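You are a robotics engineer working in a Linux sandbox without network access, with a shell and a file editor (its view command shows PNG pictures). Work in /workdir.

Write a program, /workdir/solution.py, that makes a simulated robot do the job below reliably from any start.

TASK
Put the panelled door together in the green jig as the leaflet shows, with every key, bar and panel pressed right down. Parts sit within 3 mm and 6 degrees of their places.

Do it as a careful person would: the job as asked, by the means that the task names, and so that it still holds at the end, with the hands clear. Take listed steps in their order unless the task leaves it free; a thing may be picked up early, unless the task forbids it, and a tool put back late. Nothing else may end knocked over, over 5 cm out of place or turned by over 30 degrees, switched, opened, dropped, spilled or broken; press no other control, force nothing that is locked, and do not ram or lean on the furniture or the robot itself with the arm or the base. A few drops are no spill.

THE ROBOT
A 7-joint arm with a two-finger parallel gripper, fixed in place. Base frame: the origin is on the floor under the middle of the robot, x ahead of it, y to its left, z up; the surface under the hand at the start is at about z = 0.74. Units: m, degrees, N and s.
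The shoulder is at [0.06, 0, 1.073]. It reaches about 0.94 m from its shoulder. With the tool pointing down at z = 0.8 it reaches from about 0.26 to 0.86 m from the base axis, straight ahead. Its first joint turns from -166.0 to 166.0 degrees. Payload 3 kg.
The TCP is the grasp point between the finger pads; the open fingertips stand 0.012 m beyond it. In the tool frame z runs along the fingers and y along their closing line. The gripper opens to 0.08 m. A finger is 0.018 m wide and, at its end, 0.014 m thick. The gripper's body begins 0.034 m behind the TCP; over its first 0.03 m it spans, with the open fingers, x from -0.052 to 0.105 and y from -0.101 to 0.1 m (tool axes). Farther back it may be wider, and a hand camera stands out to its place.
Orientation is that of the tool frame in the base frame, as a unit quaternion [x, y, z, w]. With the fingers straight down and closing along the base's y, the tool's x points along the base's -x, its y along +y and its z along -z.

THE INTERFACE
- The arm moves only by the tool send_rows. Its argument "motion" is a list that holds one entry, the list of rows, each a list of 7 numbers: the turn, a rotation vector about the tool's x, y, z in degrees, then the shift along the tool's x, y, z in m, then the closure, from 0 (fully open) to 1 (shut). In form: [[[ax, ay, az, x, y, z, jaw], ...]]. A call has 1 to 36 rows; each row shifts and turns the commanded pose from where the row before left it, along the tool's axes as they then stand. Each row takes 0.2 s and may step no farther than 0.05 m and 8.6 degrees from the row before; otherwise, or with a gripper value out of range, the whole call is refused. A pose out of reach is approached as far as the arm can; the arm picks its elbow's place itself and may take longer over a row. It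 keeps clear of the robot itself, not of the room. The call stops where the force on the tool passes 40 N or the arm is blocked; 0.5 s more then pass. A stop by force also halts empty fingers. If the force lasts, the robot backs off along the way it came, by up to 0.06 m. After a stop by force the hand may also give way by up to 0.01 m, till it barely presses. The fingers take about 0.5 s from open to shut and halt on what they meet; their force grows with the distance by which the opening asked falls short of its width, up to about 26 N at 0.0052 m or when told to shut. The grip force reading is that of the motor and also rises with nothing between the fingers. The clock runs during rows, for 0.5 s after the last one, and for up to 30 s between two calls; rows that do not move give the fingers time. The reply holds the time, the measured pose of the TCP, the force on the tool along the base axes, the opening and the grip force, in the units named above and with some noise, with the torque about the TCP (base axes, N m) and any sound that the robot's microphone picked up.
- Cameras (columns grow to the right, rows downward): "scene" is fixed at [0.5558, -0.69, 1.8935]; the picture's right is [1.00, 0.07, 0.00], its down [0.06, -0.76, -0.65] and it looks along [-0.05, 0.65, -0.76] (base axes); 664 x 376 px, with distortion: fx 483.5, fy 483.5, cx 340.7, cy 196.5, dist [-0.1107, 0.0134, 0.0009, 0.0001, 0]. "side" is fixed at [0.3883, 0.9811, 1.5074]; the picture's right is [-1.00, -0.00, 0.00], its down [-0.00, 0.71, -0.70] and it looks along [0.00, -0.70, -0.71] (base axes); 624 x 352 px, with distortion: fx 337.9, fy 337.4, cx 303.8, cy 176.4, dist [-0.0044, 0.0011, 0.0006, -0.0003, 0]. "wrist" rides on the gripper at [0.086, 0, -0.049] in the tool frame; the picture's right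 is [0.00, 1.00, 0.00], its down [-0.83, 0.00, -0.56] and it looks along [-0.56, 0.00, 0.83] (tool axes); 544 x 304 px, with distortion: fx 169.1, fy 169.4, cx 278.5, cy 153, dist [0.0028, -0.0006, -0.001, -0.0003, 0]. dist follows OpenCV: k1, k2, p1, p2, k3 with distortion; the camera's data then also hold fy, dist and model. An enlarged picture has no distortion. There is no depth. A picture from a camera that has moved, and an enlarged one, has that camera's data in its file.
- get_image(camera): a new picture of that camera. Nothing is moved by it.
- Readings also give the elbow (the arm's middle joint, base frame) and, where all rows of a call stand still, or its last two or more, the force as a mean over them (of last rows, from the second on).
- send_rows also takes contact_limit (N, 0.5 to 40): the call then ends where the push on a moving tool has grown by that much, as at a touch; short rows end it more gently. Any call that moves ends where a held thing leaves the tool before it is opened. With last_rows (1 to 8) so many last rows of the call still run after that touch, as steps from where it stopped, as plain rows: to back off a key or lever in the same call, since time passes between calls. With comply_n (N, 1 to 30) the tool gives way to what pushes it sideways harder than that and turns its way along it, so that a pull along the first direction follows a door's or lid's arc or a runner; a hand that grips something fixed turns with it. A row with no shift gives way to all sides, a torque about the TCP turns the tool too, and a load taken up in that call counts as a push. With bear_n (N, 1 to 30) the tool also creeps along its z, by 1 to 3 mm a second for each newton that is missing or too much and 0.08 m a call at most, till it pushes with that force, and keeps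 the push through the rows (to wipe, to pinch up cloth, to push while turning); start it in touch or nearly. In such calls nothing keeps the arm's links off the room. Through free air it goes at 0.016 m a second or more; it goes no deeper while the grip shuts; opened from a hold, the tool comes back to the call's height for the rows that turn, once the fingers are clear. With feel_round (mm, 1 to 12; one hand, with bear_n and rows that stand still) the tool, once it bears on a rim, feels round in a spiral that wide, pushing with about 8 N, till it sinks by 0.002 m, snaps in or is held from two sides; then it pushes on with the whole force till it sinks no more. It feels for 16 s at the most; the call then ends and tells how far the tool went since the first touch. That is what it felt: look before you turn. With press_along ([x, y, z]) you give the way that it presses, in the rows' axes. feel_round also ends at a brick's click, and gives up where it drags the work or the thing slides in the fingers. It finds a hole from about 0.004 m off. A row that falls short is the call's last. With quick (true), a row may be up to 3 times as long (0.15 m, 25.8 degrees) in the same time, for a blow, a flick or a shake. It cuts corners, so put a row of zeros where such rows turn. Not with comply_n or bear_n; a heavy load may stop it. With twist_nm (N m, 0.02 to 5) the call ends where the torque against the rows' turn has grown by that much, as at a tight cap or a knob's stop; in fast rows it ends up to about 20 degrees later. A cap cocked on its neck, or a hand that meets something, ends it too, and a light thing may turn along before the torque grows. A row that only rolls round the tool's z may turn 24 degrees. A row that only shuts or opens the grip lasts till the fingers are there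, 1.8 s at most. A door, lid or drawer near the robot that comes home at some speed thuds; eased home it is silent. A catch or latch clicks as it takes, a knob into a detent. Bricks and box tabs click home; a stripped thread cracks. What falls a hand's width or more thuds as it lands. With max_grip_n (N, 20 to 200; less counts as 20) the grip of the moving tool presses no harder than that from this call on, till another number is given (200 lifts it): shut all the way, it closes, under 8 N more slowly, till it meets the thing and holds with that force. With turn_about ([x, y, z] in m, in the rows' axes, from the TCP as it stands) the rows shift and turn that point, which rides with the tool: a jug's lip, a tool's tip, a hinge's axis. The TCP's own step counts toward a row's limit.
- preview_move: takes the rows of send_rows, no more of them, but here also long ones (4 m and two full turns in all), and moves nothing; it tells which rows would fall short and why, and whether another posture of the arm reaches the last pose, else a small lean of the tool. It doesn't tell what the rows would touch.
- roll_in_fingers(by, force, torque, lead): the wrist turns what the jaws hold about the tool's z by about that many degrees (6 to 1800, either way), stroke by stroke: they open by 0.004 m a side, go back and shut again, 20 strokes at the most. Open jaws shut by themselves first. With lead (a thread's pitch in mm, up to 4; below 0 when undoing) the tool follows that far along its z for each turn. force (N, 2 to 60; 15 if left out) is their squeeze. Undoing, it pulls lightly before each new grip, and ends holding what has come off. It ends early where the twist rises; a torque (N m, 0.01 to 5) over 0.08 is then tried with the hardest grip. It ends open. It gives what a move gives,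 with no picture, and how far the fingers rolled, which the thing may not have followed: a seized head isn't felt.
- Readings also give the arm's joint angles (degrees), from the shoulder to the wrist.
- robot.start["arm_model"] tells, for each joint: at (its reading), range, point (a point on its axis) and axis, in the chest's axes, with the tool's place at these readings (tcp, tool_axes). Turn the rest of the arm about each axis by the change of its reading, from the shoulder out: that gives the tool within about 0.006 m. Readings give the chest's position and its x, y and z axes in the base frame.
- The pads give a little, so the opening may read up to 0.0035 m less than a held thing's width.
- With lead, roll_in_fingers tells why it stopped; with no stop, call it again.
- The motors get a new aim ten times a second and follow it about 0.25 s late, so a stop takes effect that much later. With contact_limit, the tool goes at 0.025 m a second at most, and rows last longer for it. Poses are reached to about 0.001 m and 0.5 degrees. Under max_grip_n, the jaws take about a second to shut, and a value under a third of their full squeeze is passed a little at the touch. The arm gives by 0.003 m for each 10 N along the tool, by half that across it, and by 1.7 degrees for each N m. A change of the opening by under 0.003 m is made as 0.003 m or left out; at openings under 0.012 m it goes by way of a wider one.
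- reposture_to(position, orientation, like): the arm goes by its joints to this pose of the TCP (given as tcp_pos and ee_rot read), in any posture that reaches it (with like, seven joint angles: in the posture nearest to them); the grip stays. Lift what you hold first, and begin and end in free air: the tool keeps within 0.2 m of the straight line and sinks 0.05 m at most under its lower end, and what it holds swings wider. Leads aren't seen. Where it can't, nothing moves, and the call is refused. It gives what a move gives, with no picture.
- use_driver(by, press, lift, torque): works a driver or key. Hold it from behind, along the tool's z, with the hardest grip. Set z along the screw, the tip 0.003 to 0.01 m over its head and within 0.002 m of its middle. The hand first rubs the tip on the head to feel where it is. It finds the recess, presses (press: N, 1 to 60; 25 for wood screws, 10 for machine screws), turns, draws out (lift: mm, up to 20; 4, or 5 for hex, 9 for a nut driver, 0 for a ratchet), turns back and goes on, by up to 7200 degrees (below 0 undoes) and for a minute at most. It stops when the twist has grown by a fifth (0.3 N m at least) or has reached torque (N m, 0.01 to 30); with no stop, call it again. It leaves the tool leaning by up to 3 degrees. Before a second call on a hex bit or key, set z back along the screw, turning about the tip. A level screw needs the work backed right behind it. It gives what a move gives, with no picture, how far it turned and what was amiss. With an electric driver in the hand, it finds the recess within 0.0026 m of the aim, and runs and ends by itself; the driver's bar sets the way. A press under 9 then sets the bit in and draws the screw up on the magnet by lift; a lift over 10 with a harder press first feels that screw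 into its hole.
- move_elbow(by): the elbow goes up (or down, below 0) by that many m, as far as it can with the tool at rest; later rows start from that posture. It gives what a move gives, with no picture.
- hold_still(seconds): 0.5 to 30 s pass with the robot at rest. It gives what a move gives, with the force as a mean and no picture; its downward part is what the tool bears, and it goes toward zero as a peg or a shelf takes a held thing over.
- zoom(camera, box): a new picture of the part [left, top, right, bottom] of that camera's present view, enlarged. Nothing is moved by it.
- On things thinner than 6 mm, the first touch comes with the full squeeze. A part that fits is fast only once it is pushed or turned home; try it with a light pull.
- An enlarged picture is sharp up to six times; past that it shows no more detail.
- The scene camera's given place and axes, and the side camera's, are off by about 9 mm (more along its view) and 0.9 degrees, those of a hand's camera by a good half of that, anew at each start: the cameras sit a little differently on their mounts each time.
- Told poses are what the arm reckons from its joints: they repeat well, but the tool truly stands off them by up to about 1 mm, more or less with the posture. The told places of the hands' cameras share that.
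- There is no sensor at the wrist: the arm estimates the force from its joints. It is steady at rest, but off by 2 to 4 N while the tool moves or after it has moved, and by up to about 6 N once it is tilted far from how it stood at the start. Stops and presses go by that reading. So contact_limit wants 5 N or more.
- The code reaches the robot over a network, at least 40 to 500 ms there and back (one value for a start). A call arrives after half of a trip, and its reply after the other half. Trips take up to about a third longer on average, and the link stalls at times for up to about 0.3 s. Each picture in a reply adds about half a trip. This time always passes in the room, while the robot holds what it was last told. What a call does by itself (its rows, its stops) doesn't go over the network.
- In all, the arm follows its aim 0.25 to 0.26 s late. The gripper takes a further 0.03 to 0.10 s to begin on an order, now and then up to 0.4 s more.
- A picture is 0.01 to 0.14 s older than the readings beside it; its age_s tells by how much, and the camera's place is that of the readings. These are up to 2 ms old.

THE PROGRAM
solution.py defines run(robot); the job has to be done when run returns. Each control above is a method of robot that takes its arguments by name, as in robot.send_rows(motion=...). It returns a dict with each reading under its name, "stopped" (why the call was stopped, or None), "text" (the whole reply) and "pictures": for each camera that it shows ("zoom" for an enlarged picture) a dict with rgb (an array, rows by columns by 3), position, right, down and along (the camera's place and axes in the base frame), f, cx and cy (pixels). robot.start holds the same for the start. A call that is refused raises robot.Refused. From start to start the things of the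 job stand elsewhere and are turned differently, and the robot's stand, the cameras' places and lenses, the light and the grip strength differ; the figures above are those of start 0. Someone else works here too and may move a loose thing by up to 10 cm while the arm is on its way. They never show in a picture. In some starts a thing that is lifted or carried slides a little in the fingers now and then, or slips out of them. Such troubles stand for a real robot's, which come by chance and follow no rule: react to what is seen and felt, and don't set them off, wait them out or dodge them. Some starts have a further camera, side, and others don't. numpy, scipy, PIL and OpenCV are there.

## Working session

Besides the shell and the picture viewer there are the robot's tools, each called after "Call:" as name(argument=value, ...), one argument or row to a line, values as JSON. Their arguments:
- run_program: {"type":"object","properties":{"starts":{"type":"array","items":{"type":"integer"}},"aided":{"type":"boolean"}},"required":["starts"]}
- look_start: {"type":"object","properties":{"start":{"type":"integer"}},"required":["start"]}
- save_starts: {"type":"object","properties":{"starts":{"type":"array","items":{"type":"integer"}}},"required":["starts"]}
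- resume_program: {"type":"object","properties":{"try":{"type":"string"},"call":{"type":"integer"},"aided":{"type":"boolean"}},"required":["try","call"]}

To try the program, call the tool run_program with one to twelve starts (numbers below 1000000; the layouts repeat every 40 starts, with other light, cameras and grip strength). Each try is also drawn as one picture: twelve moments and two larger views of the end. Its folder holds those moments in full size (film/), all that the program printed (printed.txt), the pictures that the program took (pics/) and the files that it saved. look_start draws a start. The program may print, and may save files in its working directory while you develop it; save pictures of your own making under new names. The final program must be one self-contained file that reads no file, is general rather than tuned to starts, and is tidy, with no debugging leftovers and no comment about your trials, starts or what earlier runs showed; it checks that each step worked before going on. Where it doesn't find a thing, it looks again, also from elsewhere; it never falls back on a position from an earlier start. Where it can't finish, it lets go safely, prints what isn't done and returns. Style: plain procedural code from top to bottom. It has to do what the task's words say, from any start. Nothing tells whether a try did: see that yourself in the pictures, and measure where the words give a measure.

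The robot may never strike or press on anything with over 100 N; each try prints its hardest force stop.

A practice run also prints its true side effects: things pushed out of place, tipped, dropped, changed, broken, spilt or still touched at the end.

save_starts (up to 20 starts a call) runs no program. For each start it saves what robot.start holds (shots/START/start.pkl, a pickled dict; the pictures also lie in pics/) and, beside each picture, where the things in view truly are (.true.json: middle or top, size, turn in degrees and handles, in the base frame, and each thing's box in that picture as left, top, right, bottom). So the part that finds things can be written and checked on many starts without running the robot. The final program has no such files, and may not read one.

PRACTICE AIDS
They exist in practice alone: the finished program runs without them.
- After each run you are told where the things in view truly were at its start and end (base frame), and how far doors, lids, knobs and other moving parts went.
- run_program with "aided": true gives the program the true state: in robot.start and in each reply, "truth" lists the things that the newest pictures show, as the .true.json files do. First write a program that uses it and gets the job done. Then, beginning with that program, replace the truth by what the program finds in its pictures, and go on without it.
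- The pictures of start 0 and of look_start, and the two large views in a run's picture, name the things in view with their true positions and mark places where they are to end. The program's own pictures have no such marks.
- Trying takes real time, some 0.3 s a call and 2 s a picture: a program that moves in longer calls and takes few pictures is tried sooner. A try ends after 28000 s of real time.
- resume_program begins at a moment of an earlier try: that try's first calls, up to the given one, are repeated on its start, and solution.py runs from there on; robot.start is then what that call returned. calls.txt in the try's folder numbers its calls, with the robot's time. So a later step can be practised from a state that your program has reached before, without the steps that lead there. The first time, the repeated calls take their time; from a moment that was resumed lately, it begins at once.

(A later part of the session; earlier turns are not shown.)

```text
at [ 526. -194.  753.] (270, np.float64(169.99999999999997), 15, 10) [ -17.    -5.2   -6.4  150.     7.8   21.  -200.4]
at [516. 136. 758.] (430, np.float64(16.606980578617), 20, 13) [14.3  8.2  2.5 99.4 -0.4 92.3  0. ]
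at [ 516. -534.  758.] (430, np.float64(130.49509313639297), 20, 13) [ -43.6    6.    -6.1  111.2    0.9   42.8 -180.6]

start 18: the program ran to its end; ended at 43 s after 24 calls; force stops 0; side effects: none; picture: runs/009_start18/film.png
truly, at the start (base frame, m): long mitred stile middle [0.148, 0.529, 0.757], turned 45.0 degrees; short mitred rail middle [0.273, 0.462, 0.757], turned 45.0 degrees; short cross bar middle [0.615, 0.042, 0.754], turned 48.0 degrees; long mitred stile middle [0.195, 0.48, 0.757], turned 45.0 degrees; short mitred rail middle [0.321, 0.413, 0.757], turned 45.0 degrees; short cross bar middle [0.645, 0.016, 0.754], turned 48.0 degrees; long middle bar middle [0.595, 0.086, 0.757], turned 48.0 degrees; walnut panel middle [0.659, -0.131, 0.758], turned -42.0 degrees; walnut panel middle [0.759, -0.019, 0.758], turned -42.0 degrees; oak panel middle [0.709, -0.075, 0.758], turned -42.0 degrees; oak panel middle [0.764, 0.099, 0.758], turned -42.0 degrees; walnut panel middle [0.865, 0.074, 0.757], turned 14.0 degrees; walnut panel middle [0.599, -0.091, 0.758], turned -42.0 degrees; butterfly key middle [0.148, 0.329, 0.76], turned -55.0 degrees; butterfly key middle [0.187, 0.289, 0.76], turned -47.0 degrees; butterfly key middle [0.18, 0.361, 0.76], turned -39.0 degrees
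truly, at the end (base frame, m): long mitred stile middle [0.148, 0.529, 0.757], turned 45.0 degrees; short mitred rail middle [0.273, 0.462, 0.757], turned 45.0 degrees; short cross bar middle [0.615, 0.042, 0.754], turned 48.0 degrees; long mitred stile middle [0.195, 0.48, 0.757], turned 45.0 degrees; short mitred rail middle [0.321, 0.413, 0.757], turned 45.0 degrees; short cross bar middle [0.645, 0.016, 0.754], turned 48.0 degrees; long middle bar middle [0.595, 0.086, 0.757], turned 48.0 degrees; walnut panel middle [0.659, -0.131, 0.758], turned -42.0 degrees; walnut panel middle [0.759, -0.019, 0.758], turned -42.0 degrees; oak panel middle [0.709, -0.075, 0.758], turned -42.0 degrees; oak panel middle [0.764, 0.099, 0.758], turned -42.0 degrees; walnut panel middle [0.865, 0.074, 0.757], turned 14.0 degrees; walnut panel middle [0.599, -0.091, 0.758], turned -42.0 degrees; butterfly key middle [0.148, 0.329, 0.76], turned -55.0 degrees; butterfly key middle [0.187, 0.289, 0.76], turned -47.0 degrees; butterfly key middle [0.18, 0.361, 0.76], turned -39.0 degrees
jig (np.float32(0.79287076), np.int64(445), np.int64(255), 135)
at [445. 255. 753.] (380, np.float64(44.99999999999998), 15, 10) [ 31.2  -3.9   3.6 122.7  -2.6  75.7  -9.4]
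jig (np.float32(0.43715063), np.float64(477.0), np.float64(259.0), 135)
at [477. 259. 753.] (270, np.float64(44.99999999999998), 20, 10) [ 3.420e+01  1.720e+01 -1.000e-01  1.122e+02 -3.800e+00  7.040e+01
 -8.900e+00]
at [477. 259. 753.] (270, np.float64(44.99999999999998), -8, 10) [ 31.   -9.3  -1.  152.8   3.5  28.7 -18.2]
at [477. 259. 753.] (270, np.float64(134.99999999999997), 0, 10) [  33.6    1.5   -4.4  136.5    0.    42.  -105.9]
at [477. 259. 753.] (270, np.float64(-25.00000000000002), 0, 10) [ 33.8  -1.6   0.5 140.2   0.   41.3  59.2]
at [477. 259. 753.] (270, np.float64(214.99999999999997), 15, 10) [  32.8   -7.6   -1.1  153.1    2.4   19.5 -185.3]
at [237. 485. 758.] (430, np.float64(70.00434337399828), 20, 13) [65.2 16.2  5.6 88.4 -1.4 95.4  1. ]
at [710.  12. 758.] (430, np.float64(181.01416291880983), 20, 13) [  -0.9   -2.8    2.   122.     0.2   40.9 -180.4]

start 21: the program ran to its end; ended at 43 s after 24 calls; force stops 0; side effects: none; picture: runs/009_start21/film.png
truly, at the start (base frame, m): long mitred stile middle [0.107, 0.593, 0.757], turned 46.0 degrees; short mitred rail middle [0.234, 0.529, 0.757], turned 46.0 degrees; short cross bar middle [0.579, 0.073, 0.754], turned 48.0 degrees; long mitred stile middle [0.156, 0.546, 0.757], turned 46.0 degrees; short mitred rail middle [0.283, 0.482, 0.757], turned 46.0 degrees; short cross bar middle [0.608, 0.046, 0.754], turned 48.0 degrees; long middle bar middle [0.559, 0.117, 0.757], turned 48.0 degrees; walnut panel middle [0.622, -0.101, 0.758], turned -42.0 degrees; walnut panel middle [0.722, 0.011, 0.758], turned -42.0 degrees; oak panel middle [0.672, -0.045, 0.758], turned -42.0 degrees; oak panel middle [0.729, 0.129, 0.758], turned -42.0 degrees; walnut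 panel middle [0.809, 0.097, 0.758], turned -125.0 degrees; walnut panel middle [0.561, -0.06, 0.758], turned -42.0 degrees; butterfly key middle [0.099, 0.381, 0.76], turned -81.0 degrees; butterfly key middle [0.153, 0.355, 0.76], turned -46.0 degrees; butterfly key middle [0.144, 0.426, 0.76], turned -38.0 degrees
truly, at the end (base frame, m): long mitred stile middle [0.107, 0.593, 0.757], turned 46.0 degrees; short mitred rail middle [0.234, 0.529, 0.757], turned 46.0 degrees; short cross bar middle [0.579, 0.073, 0.754], turned 48.0 degrees; long mitred stile middle [0.156, 0.546, 0.757], turned 46.0 degrees; short mitred rail middle [0.283, 0.482, 0.757], turned 46.0 degrees; short cross bar middle [0.608, 0.046, 0.754], turned 48.0 degrees; long middle bar middle [0.559, 0.117, 0.757], turned 48.0 degrees; walnut panel middle [0.622, -0.101, 0.758], turned -42.0 degrees; walnut panel middle [0.722, 0.011, 0.758], turned -42.0 degrees; oak panel middle [0.672, -0.045, 0.758], turned -42.0 degrees; oak panel middle [0.729, 0.129, 0.758], turned -42.0 degrees; walnut panel middle [0.809, 0.097, 0.758], turned -125.0 degrees; walnut panel middle [0.561, -0.06, 0.758], turned -42.0 degrees; butterfly key middle [0.099, 0.381, 0.76], turned -81.0 degrees; butterfly key middle [0.153, 0.355, 0.76], turned -46.0 degrees; butterfly key middle [0.144, 0.426, 0.76], turned -38.0 degrees
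jig (np.float32(0.84402895), np.int64(435), np.int64(290), 135)
at [435. 290. 753.] (380, np.float64(44.99999999999998), 15, 10) [ 31.4  -1.5   7.2 119.9  -1.7  76.4  -5.8]
jig (np.float32(0.8376692), np.float64(431.0), np.float64(306.0), 141)
at [431. 306. 753.] (270, np.float64(50.99999999999999), 20, 10) [ 40.8  15.7   0.9 114.4  -3.9  69.8  -7.4]
at [431. 306. 753.] (270, np.float64(50.99999999999999), -8, 10) [ 37.9 -10.9   0.  154.7   3.8  28.4 -16.4]
at [431. 306. 753.] (270, np.float64(141.0), 0, 10) [ 4.150e+01 -2.000e-01 -4.800e+00  1.386e+02 -1.000e-01  4.150e+01
 -1.043e+02]
at [431. 306. 753.] (270, np.float64(-19.000000000000007), 0, 10) [ 3.920e+01 -2.900e+00  2.900e+00  1.419e+02  1.000e-01  4.110e+01
  6.100e+01]
at [431. 306. 753.] (270, np.float64(221.0), 15, 10) [  42.9   -9.1   -3.7  154.9   -0.5   19.2 -181.2]
at [168. 506. 758.] (430, np.float64(77.92250732929661), 20, 13) [73.4 16.4  5.3 88.  -1.4 95.8  0.9]
at [689.  84. 758.] (430, np.float64(187.63057054354138), 20, 13) [  10.    -5.4   -2.4  125.1    0.    40.6 -180.1]

start 26: the program ran to its end; ended at 39 s after 24 calls; force stops 0; side effects: none; picture: runs/009_start26/film.png
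truly, at the start (base frame, m): long mitred stile middle [0.18, 0.736, 0.757], turned 45.0 degrees; short mitred rail middle [0.305, 0.669, 0.757], turned 45.0 degrees; short cross bar middle [0.651, 0.248, 0.754], turned 44.0 degrees; long mitred stile middle [0.228, 0.688, 0.757], turned 45.0 degrees; short mitred rail middle [0.353, 0.621, 0.757], turned 45.0 degrees; short cross bar middle [0.679, 0.219, 0.754], turned 44.0 degrees; long middle bar middle [0.635, 0.294, 0.757], turned 44.0 degrees; walnut panel middle [0.683, 0.072, 0.758], turned -46.0 degrees; walnut panel middle [0.791, 0.177, 0.758], turned -46.0 degrees; oak panel middle [0.737, 0.125, 0.758], turned -46.0 degrees; oak panel middle [0.805, 0.294, 0.758], turned -46.0 degrees; walnut panel middle [0.844, 0.229, 0.758], turned -46.0 degrees; walnut panel middle [0.626, 0.117, 0.758], turned -46.0 degrees; butterfly key middle [0.181, 0.537, 0.76], turned -55.0 degrees; butterfly key middle [0.22, 0.497, 0.76], turned -47.0 degrees; butterfly key middle [0.212, 0.568, 0.76], turned -39.0 degrees
truly, at the end (base frame, m): long mitred stile middle [0.18, 0.736, 0.757], turned 45.0 degrees; short mitred rail middle [0.305, 0.669, 0.757], turned 45.0 degrees; short cross bar middle [0.651, 0.248, 0.754], turned 44.0 degrees; long mitred stile middle [0.228, 0.688, 0.757], turned 45.0 degrees; short mitred rail middle [0.353, 0.621, 0.757], turned 45.0 degrees; short cross bar middle [0.679, 0.219, 0.754], turned 44.0 degrees; long middle bar middle [0.635, 0.294, 0.757], turned 44.0 degrees; walnut panel middle [0.683, 0.072, 0.758], turned -46.0 degrees; walnut panel middle [0.791, 0.177, 0.758], turned -46.0 degrees; oak panel middle [0.737, 0.125, 0.758], turned -46.0 degrees; oak panel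 middle [0.805, 0.294, 0.758], turned -46.0 degrees; walnut panel middle [0.844, 0.229, 0.758], turned -46.0 degrees; walnut panel middle [0.626, 0.117, 0.758], turned -46.0 degrees; butterfly key middle [0.181, 0.537, 0.76], turned -55.0 degrees; butterfly key middle [0.22, 0.497, 0.76], turned -47.0 degrees; butterfly key middle [0.212, 0.568, 0.76], turned -39.0 degrees
jig (np.float32(0.5997119), np.int64(520), np.int64(425), 132)
at [520. 425. 753.] (380, np.float64(41.999999999999986), 15, 10) [42.5 26.2  0.1 81.6  0.4 87.2  0.7]
jig (np.float32(0.8241572), np.float64(500.0), np.float64(449.0), 144)
at [500. 449. 753.] (270, np.float64(53.999999999999986), 20, 10) [45.2 42.8  2.5 70.7 -4.1 86.5 -6. ]
at [500. 449. 753.] (270, np.float64(53.999999999999986), -8, 10) [ 43.2  11.2   1.5 126.6   1.6  34.2 -10.7]
at [500. 449. 753.] (270, np.float64(144.0), 0, 10) [  43.7   21.9   -0.4  107.3    0.2   50.6 -100.8]
at [500. 449. 753.] (270, np.float64(-16.000000000000014), 0, 10) [ 4.760e+01  1.960e+01  1.000e-01  1.107e+02 -1.000e-01  4.980e+01
  6.380e+01]
at [500. 449. 753.] (270, np.float64(224.0), 15, 10) [  40.    12.6    5.6  126.6   -3.3   25.6 -176. ]
at [227. 635. 758.] (430, np.float64(255.25026521080272), 20, 13) [  65.1   -1.8   10.   120.9    0.5   40.9 -180.3]
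at [769. 241. 758.] (430, np.float64(198.7736118936891), 20, 13) [  18.1   14.3    0.5   99.8    0.    46.2 -180.1]

start 31: the program ran to its end; ended at 44 s after 24 calls; force stops 0; side effects: none; picture: runs/009_start31/film.png
truly, at the start (base frame, m): long mitred stile middle [0.038, 0.733, 0.757], turned 46.0 degrees; short mitred rail middle [0.165, 0.669, 0.757], turned 46.0 degrees; short cross bar middle [0.531, 0.218, 0.754], turned 40.0 degrees; long mitred stile middle [0.087, 0.686, 0.757], turned 46.0 degrees; short mitred rail middle [0.214, 0.622, 0.757], turned 46.0 degrees; short cross bar middle [0.557, 0.188, 0.754], turned 40.0 degrees; long middle bar middle [0.499, 0.268, 0.757], turned 40.0 degrees; walnut panel middle [0.55, 0.041, 0.758], turned -50.0 degrees; walnut panel middle [0.665, 0.138, 0.758], turned -50.0 degrees; oak panel middle [0.607, 0.089, 0.758], turned -50.0 degrees; oak panel middle [0.687, 0.253, 0.758], turned -50.0 degrees; walnut panel middle [0.722, 0.186, 0.758], turned -50.0 degrees; walnut panel middle [0.496, 0.089, 0.758], turned -50.0 degrees; butterfly key middle [-0.005, 0.514, 0.747], turned 109.0 degrees; butterfly key middle [0.083, 0.495, 0.76], turned -46.0 degrees; butterfly key middle [0.074, 0.566, 0.76], turned -38.0 degrees
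truly, at the end (base frame, m): long mitred stile middle [0.038, 0.733, 0.757], turned 46.0 degrees; short mitred rail middle [0.165, 0.669, 0.757], turned 46.0 degrees; short cross bar middle [0.531, 0.218, 0.754], turned 40.0 degrees; long mitred stile middle [0.087, 0.686, 0.757], turned 46.0 degrees; short mitred rail middle [0.214, 0.622, 0.757], turned 46.0 degrees; short cross bar middle [0.557, 0.188, 0.754], turned 40.0 degrees; long middle bar middle [0.499, 0.268, 0.757], turned 40.0 degrees; walnut panel middle [0.55, 0.041, 0.758], turned -50.0 degrees; walnut panel middle [0.665, 0.138, 0.758], turned -50.0 degrees; oak panel middle [0.607, 0.089, 0.758], turned -50.0 degrees; oak panel middle [0.687, 0.253, 0.758], turned -50.0 degrees; walnut panel middle [0.722, 0.186, 0.758], turned -50.0 degrees; walnut panel middle [0.496, 0.089, 0.758], turned -50.0 degrees; butterfly key middle [-0.005, 0.514, 0.747], turned 109.0 degrees; butterfly key middle [0.083, 0.495, 0.76], turned -46.0 degrees; butterfly key middle [0.074, 0.566, 0.76], turned -38.0 degrees
jig (np.float32(0.82043326), np.int64(360), np.int64(435), 135)
at [360. 435. 753.] (380, np.float64(44.99999999999998), 15, 10) [ 57.    7.7  -2.8 108.3   2.9  78.9   8.1]
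jig (np.float32(0.8027016), np.float64(368.0), np.float64(447.0), 126)
at [368. 447. 753.] (270, np.float64(35.999999999999986), 20, 10) [ 52.3  24.9   0.  100.5   5.7  73.9  13.9]
at [368. 447. 753.] (270, np.float64(35.999999999999986), -8, 10) [ 57.3  -0.8   0.5 142.8  -6.   30.6  26.7]
at [368. 447. 753.] (270, np.float64(125.99999999999999), 0, 10) [ 49.9   7.3   3.  128.8  -0.6  44.2 -72.7]
at [368. 447. 753.] (270, np.float64(-34.000000000000014), 0, 10) [ 60.3   8.4  -2.3 127.2   0.7  44.5  91.6]
at [368. 447. 753.] (270, np.float64(206.0), 15, 10) [  45.8    1.5   11.5  140.7  -18.    26.2 -133.1]
at [166. 708. 758.] (430, np.float64(261.49091583679615), 20, 13) [  77.6    8.4    4.1  108.    -0.8   43.7 -179.4]
at [560. 166. 758.] (430, np.float64(18.38032355662027), 20, 13) [18.7 18.1 -0.3 85.6  0.  96.2  0. ]

start 35: the program ran to its end; ended at 48 s after 24 calls; force stops 0; side effects: none; picture: runs/009_start35/film.png
truly, at the start (base frame, m): long mitred stile middle [0.214, 0.599, 0.757], turned -126.0 degrees; short mitred rail middle [0.37, 0.554, 0.757], turned 45.0 degrees; short cross bar middle [0.702, 0.138, 0.754], turned 45.0 degrees; long mitred stile middle [0.292, 0.572, 0.757], turned 45.0 degrees; short mitred rail middle [0.418, 0.506, 0.757], turned 45.0 degrees; short cross bar middle [0.731, 0.109, 0.754], turned 45.0 degrees; long middle bar middle [0.685, 0.183, 0.757], turned 45.0 degrees; walnut panel middle [0.737, -0.038, 0.758], turned -45.0 degrees; walnut panel middle [0.843, 0.069, 0.758], turned -45.0 degrees; oak panel middle [0.79, 0.016, 0.758], turned -45.0 degrees; oak panel middle [0.855, 0.187, 0.758], turned -45.0 degrees; walnut panel middle [0.895, 0.123, 0.758], turned -45.0 degrees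; walnut panel middle [0.679, 0.006, 0.758], turned -45.0 degrees; butterfly key middle [0.205, 0.408, 0.756], turned 32.0 degrees; butterfly key middle [0.286, 0.381, 0.76], turned -47.0 degrees; butterfly key middle [0.278, 0.452, 0.76], turned -39.0 degrees
truly, at the end (base frame, m): long mitred stile middle [0.214, 0.599, 0.757], turned -126.0 degrees; short mitred rail middle [0.37, 0.554, 0.757], turned 45.0 degrees; short cross bar middle [0.702, 0.138, 0.754], turned 45.0 degrees; long mitred stile middle [0.292, 0.572, 0.757], turned 45.0 degrees; short mitred rail middle [0.418, 0.506, 0.757], turned 45.0 degrees; short cross bar middle [0.731, 0.109, 0.754], turned 45.0 degrees; long middle bar middle [0.685, 0.183, 0.757], turned 45.0 degrees; walnut panel middle [0.737, -0.038, 0.758], turned -45.0 degrees; walnut panel middle [0.843, 0.069, 0.758], turned -45.0 degrees; oak panel middle [0.79, 0.016, 0.758], turned -45.0 degrees; oak panel middle [0.855, 0.187, 0.758], turned -45.0 degrees; walnut panel middle [0.895, 0.123, 0.758], turned -45.0 degrees; walnut panel middle [0.679, 0.006, 0.758], turned -45.0 degrees; butterfly key middle [0.205, 0.408, 0.756], turned 32.0 degrees; butterfly key middle [0.286, 0.381, 0.76], turned -47.0 degrees; butterfly key middle [0.278, 0.452, 0.76], turned -39.0 degrees
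jig (np.float32(0.6300921), np.int64(530), np.int64(320), 135)
at [530. 320. 753.] (380, np.float64(44.99999999999998), 15, 10) [35.3 14.7  0.  98.8 -2.7 81.2 -9.3]
jig (np.float32(0.7206691), np.float64(534.0), np.float64(336.0), 132)
at [534. 336. 753.] (270, np.float64(41.999999999999986), 20, 10) [36.  32.6  0.6 88.  -2.3 79.4 -4.7]
at [534. 336. 753.] (270, np.float64(41.999999999999986), -8, 10) [ 33.    4.3   1.5 136.3   2.   31.5  -9.3]
at [534. 336. 753.] (270, np.float64(132.0), 0, 10) [ 32.4  14.5   0.5 118.5  -0.3  46.9 -99. ]
at [534. 336. 753.] (270, np.float64(-28.000000000000014), 0, 10) [ 37.9  12.3  -0.3 121.7   0.   45.9  65.4]
at [534. 336. 753.] (270, np.float64(212.0), 15, 10) [  28.5    5.9    6.9  136.    -4.    23.5 -173. ]
at [306. 575. 758.] (430, np.float64(66.84175650650944), 20, 13) [ 68.1  49.1  -3.3  35.4   2.3 115.5  -0.8]
at [754.  77. 758.] (430, np.float64(186.30106718654747), 20, 13) [   7.     5.3   -0.7  112.1    0.    42.7 -180.1]
```

```bash
cd /workdir; ls -la . src dev; cat src/00_head.py src/10_geom.py
```

```text
.:
total 48
drwxr-xr-x  8 agent agent  4096 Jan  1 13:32 .
drwxr-xr-x 22 root  root   4096 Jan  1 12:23 ..
drwxr-xr-x  2 agent agent  4096 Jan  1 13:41 dev
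drwxr-xr-x  2 agent agent  4096 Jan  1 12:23 pics
drwxr-xr-x 20 agent agent  4096 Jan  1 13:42 runs
drwxr-xr-x 42 agent agent  4096 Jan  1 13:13 shots
-rw-r--r--  1 agent agent 15868 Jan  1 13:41 solution.py
drwxr-xr-x  2 agent agent  4096 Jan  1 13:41 src
drwxr-xr-x  3 agent agent  4096 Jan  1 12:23 start0

dev:
total 68
drwxr-xr-x 2 agent agent 4096 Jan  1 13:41 .
drwxr-xr-x 8 agent agent 4096 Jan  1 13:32 ..
-rw-r--r-- 1 agent agent 6359 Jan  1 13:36 ba.py
-rw-r--r-- 1 agent agent 7556 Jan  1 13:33 ba1.pkl
-rw-r--r-- 1 agent agent 7599 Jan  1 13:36 ba2.pkl
-rw-r--r-- 1 agent agent  816 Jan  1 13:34 ba2.py
-rw-r--r-- 1 agent agent 7633 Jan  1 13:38 ba3.pkl
-rw-r--r-- 1 agent agent  757 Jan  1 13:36 ba3.py
-rw-r--r-- 1 agent agent 4128 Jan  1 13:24 base.py
-rw-r--r-- 1 agent agent 3330 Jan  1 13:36 meas.py
-rw-r--r-- 1 agent agent  842 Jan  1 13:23 mont.py
-rw-r--r-- 1 agent agent 3084 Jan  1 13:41 tail_survey.py

src:
total 32
drwxr-xr-x 2 agent agent 4096 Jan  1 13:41 .
drwxr-xr-x 8 agent agent 4096 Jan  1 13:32 ..
-rw-r--r-- 1 agent agent  540 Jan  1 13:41 00_head.py
-rw-r--r-- 1 agent agent 5863 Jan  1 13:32 10_geom.py
-rw-r--r-- 1 agent agent 1926 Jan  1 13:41 20_models.py
-rw-r--r-- 1 agent agent 4455 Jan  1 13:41 30_arm.py
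"""Puts the panelled door together in the green jig.

Lengths are in mm and angles in degrees. Poses are 4 x 4 matrices in the base frame.
A part's frame lies in the middle of its underside, x along its length.
The jig's frame lies in the middle of its green face, x along it and y away from the robot.
"""
import itertools

import cv2
import numpy as np
from scipy.spatial import cKDTree
from scipy.spatial.transform import Rotation

arm = {}     # the robot and its latest readings
world = {}   # what is known of the jig and the parts


# ---------------------------------------------------------------- poses (4 x 4, lengths in mm)

def pose(at=(0, 0, 0), yaw=0.0):
    T = turn((0, 0, yaw))
    T[:3, 3] = at
    return T


def turn(degrees):
    T = np.eye(4)
    T[:3, :3] = Rotation.from_rotvec(degrees, degrees=True).as_matrix()
    return T


def inv(T):
    return np.linalg.inv(T)


def apply(T, points):
    return np.asarray(points, float) @ T[:3, :3].T + T[:3, 3]


def twist(v):
    """The pose of a shift (mm) and a rotation vector (degrees)."""
    return pose(v[:3]) @ turn(v[3:])


def untwist(T):
    return np.r_[T[:3, 3], Rotation.from_matrix(T[:3, :3]).as_rotvec(degrees=True)]


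def yaw_of(T):
    return np.degrees(np.arctan2(T[1, 0], T[0, 0]))


def lean_of(T):
    return np.degrees(np.arccos(np.clip(T[2, 2], -1, 1)))


def unit(v):
    return v / (np.linalg.norm(v, axis=-1, keepdims=True) + 1e-12)


# ---------------------------------------------------------------- solids made of convex pieces

def plane(normal, point):
    n = unit(np.array(normal, float))
    return np.r_[n, -n @ point]


def prism(outline, z0, z1, bevel=0.0, rise=None):
    """Planes round a convex, anticlockwise outline; the top rim may be bevelled."""
    rise = bevel if rise is None else rise
    planes = [plane((0, 0, -1), (0, 0, z0)), plane((0, 0, 1), (0, 0, z1))]
    for a, b in zip(outline, outline[1:] + outline[:1]):
        n = unit(np.array([b[1] - a[1], a[0] - b[0]], float))
        planes.append(plane((*n, 0), (*a, 0)))
        if bevel:
            planes.append(plane((*(n * rise), bevel), (*a, z1 - rise)))
    return np.array(planes)


def block(x0, x1, y0, y1, z0, z1, bevel=0.0, rise=None):
    (x0, x1), (y0, y1) = sorted((x0, x1)), sorted((y0, y1))
    return prism([(x0, y0), (x1, y0), (x1, y1), (x0, y1)], z0, z1, bevel, rise)


def piece_edges(planes):
    """Ends of the edges of a convex piece."""
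    i, j = np.triu_indices(len(planes), 1)
    along = np.cross(planes[i, :3], planes[j, :3])
    crossing = np.linalg.norm(along, axis=1) > 1e-3
    i, j, along = i[crossing], j[crossing], unit(along[crossing])
    foot = np.linalg.solve(np.stack([planes[i, :3], planes[j, :3], along], 1),
                           np.stack([-planes[i, 3], -planes[j, 3], 0 * i], 1)[..., None])[..., 0]
    lo, hi = clip_lines(foot @ planes[:, :3].T + planes[:, 3] - 1e-6, along @ planes[:, :3].T)
    real = hi - lo > 0.05
    return (foot + lo[:, None] * along)[real], (foot + hi[:, None] * along)[real]


def clip_lines(offset, slope):
    """The stretch of each line on which offset + t * slope < 0 for all planes (last axis)."""
    slope = np.where(np.abs(slope) < 1e-9, 1e-12, slope)
    t = -offset / slope
    return np.where(slope < 0, t, -1e6).max(-1), np.where(slope > 0, t, 1e6).min(-1)


def cut(pieces, hole):
    """The convex pieces that are left when a convex hole is taken out."""
    left = []
    for piece in pieces:
        if not has_volume(np.vstack([piece, hole])):
            left.append(piece)
            continue
        for k in range(len(hole)):
            rest = np.vstack([piece, hole[:k], -hole[k:k + 1]])
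            if has_volume(rest):
                left.append(rest)
    return left


def has_volume(planes):
    return len(piece_edges(planes + (0, 0, 0, 0.02))[0]) >= 6


def inside(model, points, margin=0.0):
    depth = np.einsum('...c,kmc->...km', points, model['planes'][..., :3]) + model['planes'][..., 3]
    return (depth.max(-1) < margin).any(-1)


def solid(pieces, spacing=2.0):
    """A model: planes and corners of its pieces, and points with directions along its true edges."""
    corners = [np.unique(np.vstack(piece_edges(p)).round(3), axis=0) for p in pieces]
    pieces = [np.unique(p[(np.abs(c @ p[:, :3].T + p[:, 3]) < 0.01).sum(0) >= 3].round(9), axis=0)
              for p, c in zip(pieces, corners)]
    most = max(len(p) for p in pieces)
    model = {'planes': np.array([np.vstack([p] + [p[:1]] * (most - len(p))) for p in pieces]), 'corners': corners}
    ring = np.radians(np.arange(2.1, 360, 10))[:, None]
    points, ways = [], []
    for piece in pieces:
        for a, b in zip(*piece_edges(piece)):
            count = int(round(np.linalg.norm(b - a) / spacing))
            along = unit(b - a)
            u = unit(np.cross(along, (0.3, 0.5, 0.8)))
            spots = a + (b - a) * (np.arange(count)[:, None] + 0.5) / max(count, 1)
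            filled = inside(model, spots[:, None] + 0.1 * (np.cos(ring) * u + np.sin(ring) * np.cross(along, u))).sum(1)
            for spot in spots[(filled != len(ring) // 2) & (filled != len(ring))]:
                points.append(spot)
                ways.append(along)
    points, ways = np.array(points), np.array(ways)
    twins = [j for i, j in cKDTree(points).query_pairs(0.3 * spacing)
             if np.linalg.norm(np.cross(points[j] - points[i], ways[i])) < 0.05 and abs(ways[i] @ ways[j]) > 0.999]
    model['points'], model['ways'] = np.delete(points, twins, 0), np.delete(ways, twins, 0)
    model['low'], model['high'] = np.vstack(corners).min(0), np.vstack(corners).max(0)
    return model


def hidden(points, eye, bodies):
    """Which points the bodies, pairs of model and pose, hide from the eye."""
    result = np.zeros(len(points), bool)
    for model, T in bodies:
        start, end = apply(inv(T), points), apply(inv(T), eye)
        way = unit(end - start)
        lo, hi = clip_lines(np.hstack([model['low'] - start, start - model['high']]), np.hstack([-way, way]))
        near = np.flatnonzero(~result & (hi > np.maximum(lo, 0)))
        normals = model['planes'][..., :3]
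        lo, hi = clip_lines(np.einsum('nc,kmc->nkm', start[near], normals) + model['planes'][..., 3] + 0.01,
                            np.einsum('nc,kmc->nkm', way[near], normals))
        result[near] = (hi > np.maximum(lo, 0) + 0.02).any(1)
    return result
```

```bash
cd /workdir; cat src/20_models.py src/30_arm.py; cat dev/tail_survey.py
```

```text
# ---------------------------------------------------------------- the kit

def frame_member(length, notches):
    """A mitred stile or rail. Its outer edge is at -y; the ledge and the notches are at +y."""
    h = length / 2
    pieces = [prism([(-h, -20), (h, -20), (h - 40, 20), (40 - h, 20)], 0, 5),
              prism([(-h, -20), (h, -20), (h - 36, 16), (36 - h, 16)], 5, 18)]
    for x in notches:
        pieces = cut(pieces, block(x - 6.5, x + 6.5, 8.5, 30, 5, 30))
    for s in (1, -1):
        mouth = pose((s * (h - 19), -1, 0), -90 - 45 * s)
        outline = apply(mouth, [(-2, -4, 0), (12.5, -7.6, 0), (12.5, 7.6, 0), (-2, 4, 0)])
        pieces = cut(pieces, prism([tuple(p[:2]) for p in outline], 5, 30))
    return pieces


def kit_models():
    jig = [block(-160, 160, -123, 123, -12, 0)]
    for sx, sy in itertools.product((1, -1), repeat=2):
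        jig += [block(sx * 96, sx * 157.4, sy * 104.4, sy * 120.4, 0, 9.1, 1.5),
                block(sx * 141.4, sx * 157.4, sy * 59, sy * 120.4, 0, 9.1, 1.5),
                block(sx * 70.6, sx * 100.6, sy * 33.5, sy * 63.5, 0, 4.2, 1.3)]
    middle = [block(-112, 112, -5.8, 5.8, 5, 18), block(-100.4, 100.4, -10, 10, 0, 5)]
    for x in (-37, 37):
        middle = cut(middle, block(x - 6.5, x + 6.5, -9, 9, 11.3, 30))
    key = [prism([(0, -4 * s), (12 * s, -7 * s), (12 * s, 7 * s), (0, 4 * s)], 0, 25, 1.0)[:-1] for s in (1, -1)]
    panel = [block(-30.6, 30.6, -30.6, 30.6, 0, 8.7, 13.5, 4), block(-17.1, 17.1, -17.1, 17.1, 8.7, 20, 1.6)]
    return {'jig': solid(jig, 3.0),
            'stile': solid(frame_member(282, (-37, 37))),
            'rail': solid(frame_member(208, (0,))),
            'key': solid(key, 1.0),
            'middle bar': solid(middle),
            'cross bar': solid(cut([block(-75, 75, -5.7, 5.7, 0, 13)], block(-6.5, 6.5, -9, 9, -5, 6.6))),
            'oak panel': solid(panel),
            'walnut panel': solid(panel)}


# ---------------------------------------------------------------- the arm

def note(reply):
    """Keeps the readings of a reply."""
    T = np.eye(4)
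    T[:3, :3] = Rotation.from_quat(reply['ee_rot']).as_matrix()
    T[:3, 3] = np.array(reply['tcp_pos']) * 1000
    arm.update(tool=T, joints=np.array(reply['joint angles']), opening=reply['opening'] * 1000,
               force=np.array(reply['contact_force']), stopped=reply['stopped'], text=reply['text'])


def hand(at, yaw, tilt=0.0):
    """The tool pointing down, with its camera looking along yaw; a tilt makes it look more steeply."""
    return pose(at, yaw) @ turn((0, 180 + tilt, 0))


def forward(joints):
    """The tool's pose and its Jacobian (per radian) at these joint angles."""
    model = arm['model']
    turns = Rotation.from_rotvec(model['axis'] * (joints - model['at'])[:, None], degrees=True).as_matrix()
    R, t, axes, points = np.eye(3), model['chest'], [], []
    for Q, axis, point in zip(turns, model['axis'], model['point']):
        axes.append(R @ axis)
        points.append(R @ point + t)
        R, t = R @ Q, t + R @ (point - Q @ point)
    T = np.eye(4)
    T[:3, :3], T[:3, 3] = R @ model['tool_axes'], R @ model['tcp'] + t
    return T, np.hstack([np.cross(axes, T[:3, 3] - points), axes]).T


def posture(T):
    """Joint angles that reach a tool pose with the elbow upright, or None."""
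    shoulder = arm['model']['chest'] + arm['model']['point'][0]
    bearing = np.degrees(np.arctan2(T[1, 3] - shoulder[1], T[0, 3] - shoulder[0]))
    roll = (bearing - np.degrees(np.arctan2(-T[0, 1], T[1, 1])) + 225) % 360 - 225
    joints, free = np.array([bearing, 15, 0, 115, 0, 55, roll]), [0, 1, 3, 4, 5, 6]
    scale = np.array([1, 1, 1, 300, 300, 300])
    for _ in range(25):
        now, jacobian = forward(joints)
        error = scale * np.r_[T[:3, 3] - now[:3, 3], Rotation.from_matrix(T[:3, :3] @ now[:3, :3].T).as_rotvec()]
        if np.linalg.norm(error) < 0.3:
            low, high = arm['model']['range'].T
            return joints if (joints > low + 3).all() and (joints < high - 3).all() and joints[3] > 33 else None
        J = jacobian[:, free] * scale[:, None]
        step = np.degrees(np.linalg.solve(J.T @ J + 30 * np.eye(6), J.T @ error))
        joints[free] += step * min(1, 25 / np.abs(step).max())
    return None


def rows_between(start, end, step):
    """Rows that take the tool along a straight line."""
    move = untwist(inv(start) @ end)
    count = int(max(1, np.ceil(np.linalg.norm(move[:3]) / step), np.ceil(np.linalg.norm(move[3:]) / 6)))
    return [[*(move[3:] / count), *(turn(-move[3:] * k / count)[:3, :3] @ move[:3] / count / 1000), arm['jaw']]
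            for k in range(count)]


def send(rows, **options):
    for first in range(0, len(rows), 36):
        motion = [[[float(v) for v in row] for row in rows[first:first + 36]]]
        note(arm['robot'].send_rows(motion=motion, **options))
        if arm['stopped']:
            break


def move(T, step=25.0, **options):
    """Takes the tool straight to a pose; tells whether it got there."""
    send(rows_between(arm['aim'], T, step), **options)
    arrived = not arm['stopped'] and np.linalg.norm(arm['tool'][:3, 3] - T[:3, 3]) < 3
    arm['aim'] = T if arrived else arm['tool']
    return arrived


def jaws(opening):
    arm['jaw'] = 1 - opening / 80
    send([[0, 0, 0, 0, 0, 0, arm['jaw']]])


def swing(T):
    """Takes the arm by its joints to a pose; tells whether it got there."""
    joints = posture(T)
    if joints is None:
        return False
    try:
        note(arm['robot'].reposture_to(position=(T[:3, 3] / 1000).tolist(), like=joints.tolist(),
                                       orientation=Rotation.from_matrix(T[:3, :3]).as_quat().tolist()))
    except arm['robot'].Refused:
        return False
    arrived = not arm['stopped'] and np.linalg.norm(arm['tool'][:3, 3] - T[:3, 3]) < 3
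    arm['aim'] = T if arrived else arm['tool']
    return arrived


def wake(robot):
    start = robot.start
    model = start['arm_model']
    arm.update(robot=robot, jaw=0.0, lens=np.eye(4), model={
        'at': np.array(model['at']), 'range': np.array(model['range']), 'axis': unit(np.array(model['axis'])),
        'point': np.array(model['point']) * 1000, 'tcp': np.array(model['tcp']) * 1000,
        'tool_axes': np.array(model['tool_axes']).T, 'chest': np.array(start['chest position']) * 1000})
    note(start)
    arm['aim'] = arm['tool']


MOUNT = pose((86, 0, -49)) @ turn((0, -34.25, 0)) @ turn((0, 0, 90))
def shot(tag, camera='wrist', k=1.0, c=None):
    h, w = arm['robot'].start['pictures'][camera]['rgb'].shape[:2]
    c = (w / 2, h / 2) if c is None else c
    p = arm['robot'].zoom(camera=camera, box=[int(round(v)) for v in (c[0] - w / 2 / k, c[1] - h / 2 / k, c[0] + w / 2 / k, c[1] + h / 2 / k)])['pictures']['zoom']
    T = np.eye(4); T[:3, :3] = Rotation.from_matrix(np.array([p['right'], p['down'], p['along']]).T).as_matrix(); T[:3, 3] = np.array(p['position']) * 1000
    v = dict(rgb=p['rgb'], told=T, f=p['f'], c=np.array([p['cx'], p['cy']]) - 0.5, tag=tag, tool=arm['tool'], joints=arm['joints'], opening=arm['opening'])
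    LOG.append(v)
    return v
LOG = []
def jig_from(v, x0, y0, n, res):
    xs, ys = np.meshgrid(x0 + res * np.arange(n), y0 + res * np.arange(n))
    q = apply(inv(v['told']), np.stack([xs, ys, 0 * xs + 753], -1)); uv = (q[..., :2] / np.maximum(q[..., 2:], 1) * v['f'] + v['c']).astype(np.float32)
    im = np.log(cv2.remap(v['rgb'], uv[..., 0], uv[..., 1], cv2.INTER_LINEAR).astype(np.float32) + 8)
    g = np.clip(np.minimum(im[..., 1] - im[..., 0], im[..., 1] - im[..., 2]) / 0.08, 0, 1)
    best = (-1,)
    a = np.arange(-220, 221, res); tx, ty = np.meshgrid(a, a)
    for yaw in range(0, 180, 3):
        l = apply(pose(yaw=-yaw), np.stack([tx, ty, 0 * tx], -1))
        t = ((abs(l[..., 0]) < 160) & (abs(l[..., 1]) < 123)).astype(np.float32)
        s = cv2.filter2D(g, -1, t / t.sum(), borderType=cv2.BORDER_CONSTANT); k = s.argmax()
        best = max(best, (s.flat[k], xs.flat[k], ys.flat[k], yaw))
    J = pose((best[1], best[2], 753), best[3])
    if J[:2, 1] @ J[:2, 3] < 0: J = J @ pose(yaw=180)
    print('jig', best)
    return J
def eye(target, dist, yaw, tilt, up=0):
    H = hand((0, 0, 0), yaw, tilt); C = H @ MOUNT @ turn((up, 0, 0))
    return pose(np.array(target) - C[:3, 3] - dist * C[:3, 2]) @ H
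def first(cands):
    for a in cands:
        if swing(eye(*a)):
            print('at', np.round(a[0]), a[1:], arm['joints']); return True
    print('none'); return False
def run(robot):
    import pickle
    wake(robot)
    J = jig_from(shot('scene', 'scene'), -400, -900, 360, 5)
    yaw = yaw_of(J) + 90
    first((J[:3, 3], d, yaw, t, 10) for d in (380, 420, 340) for t in (15, 25, 5))
    J = jig_from(shot('jig0'), J[0, 3] - 300, J[1, 3] - 300, 150, 4); yaw = yaw_of(J) + 90
    for dy, ts in ((0, (20, 10, 28)), (0, (-8, 0, 8)), (90, (0, 10, 20)), (-70, (0, 10, 20)), (170, (15, 5, 25))):
        if first((J[:3, 3], d, yaw + dy, t, 10) for t in ts for d in (270, 300, 330) if eye(J[:3, 3], d, yaw + dy, t, 10)[2, 3] > 930):
            note(robot.hold_still(seconds=0.5)); shot('jig', k=1.45, c=(278, 105))
    for x in (-330, 340):
        c = apply(J, (x, -10, 5)); az = np.degrees(np.arctan2(c[1], c[0] - 60))
        if first((c, d, az + dy, t, 13) for d in (430, 400) for t in (20, 10, 0) for dy in (0, 180)):
            note(robot.hold_still(seconds=0.5)); shot('side', k=1.45, c=(278, 105))
    pickle.dump((J, LOG), open('log.pkl', 'wb'))
```

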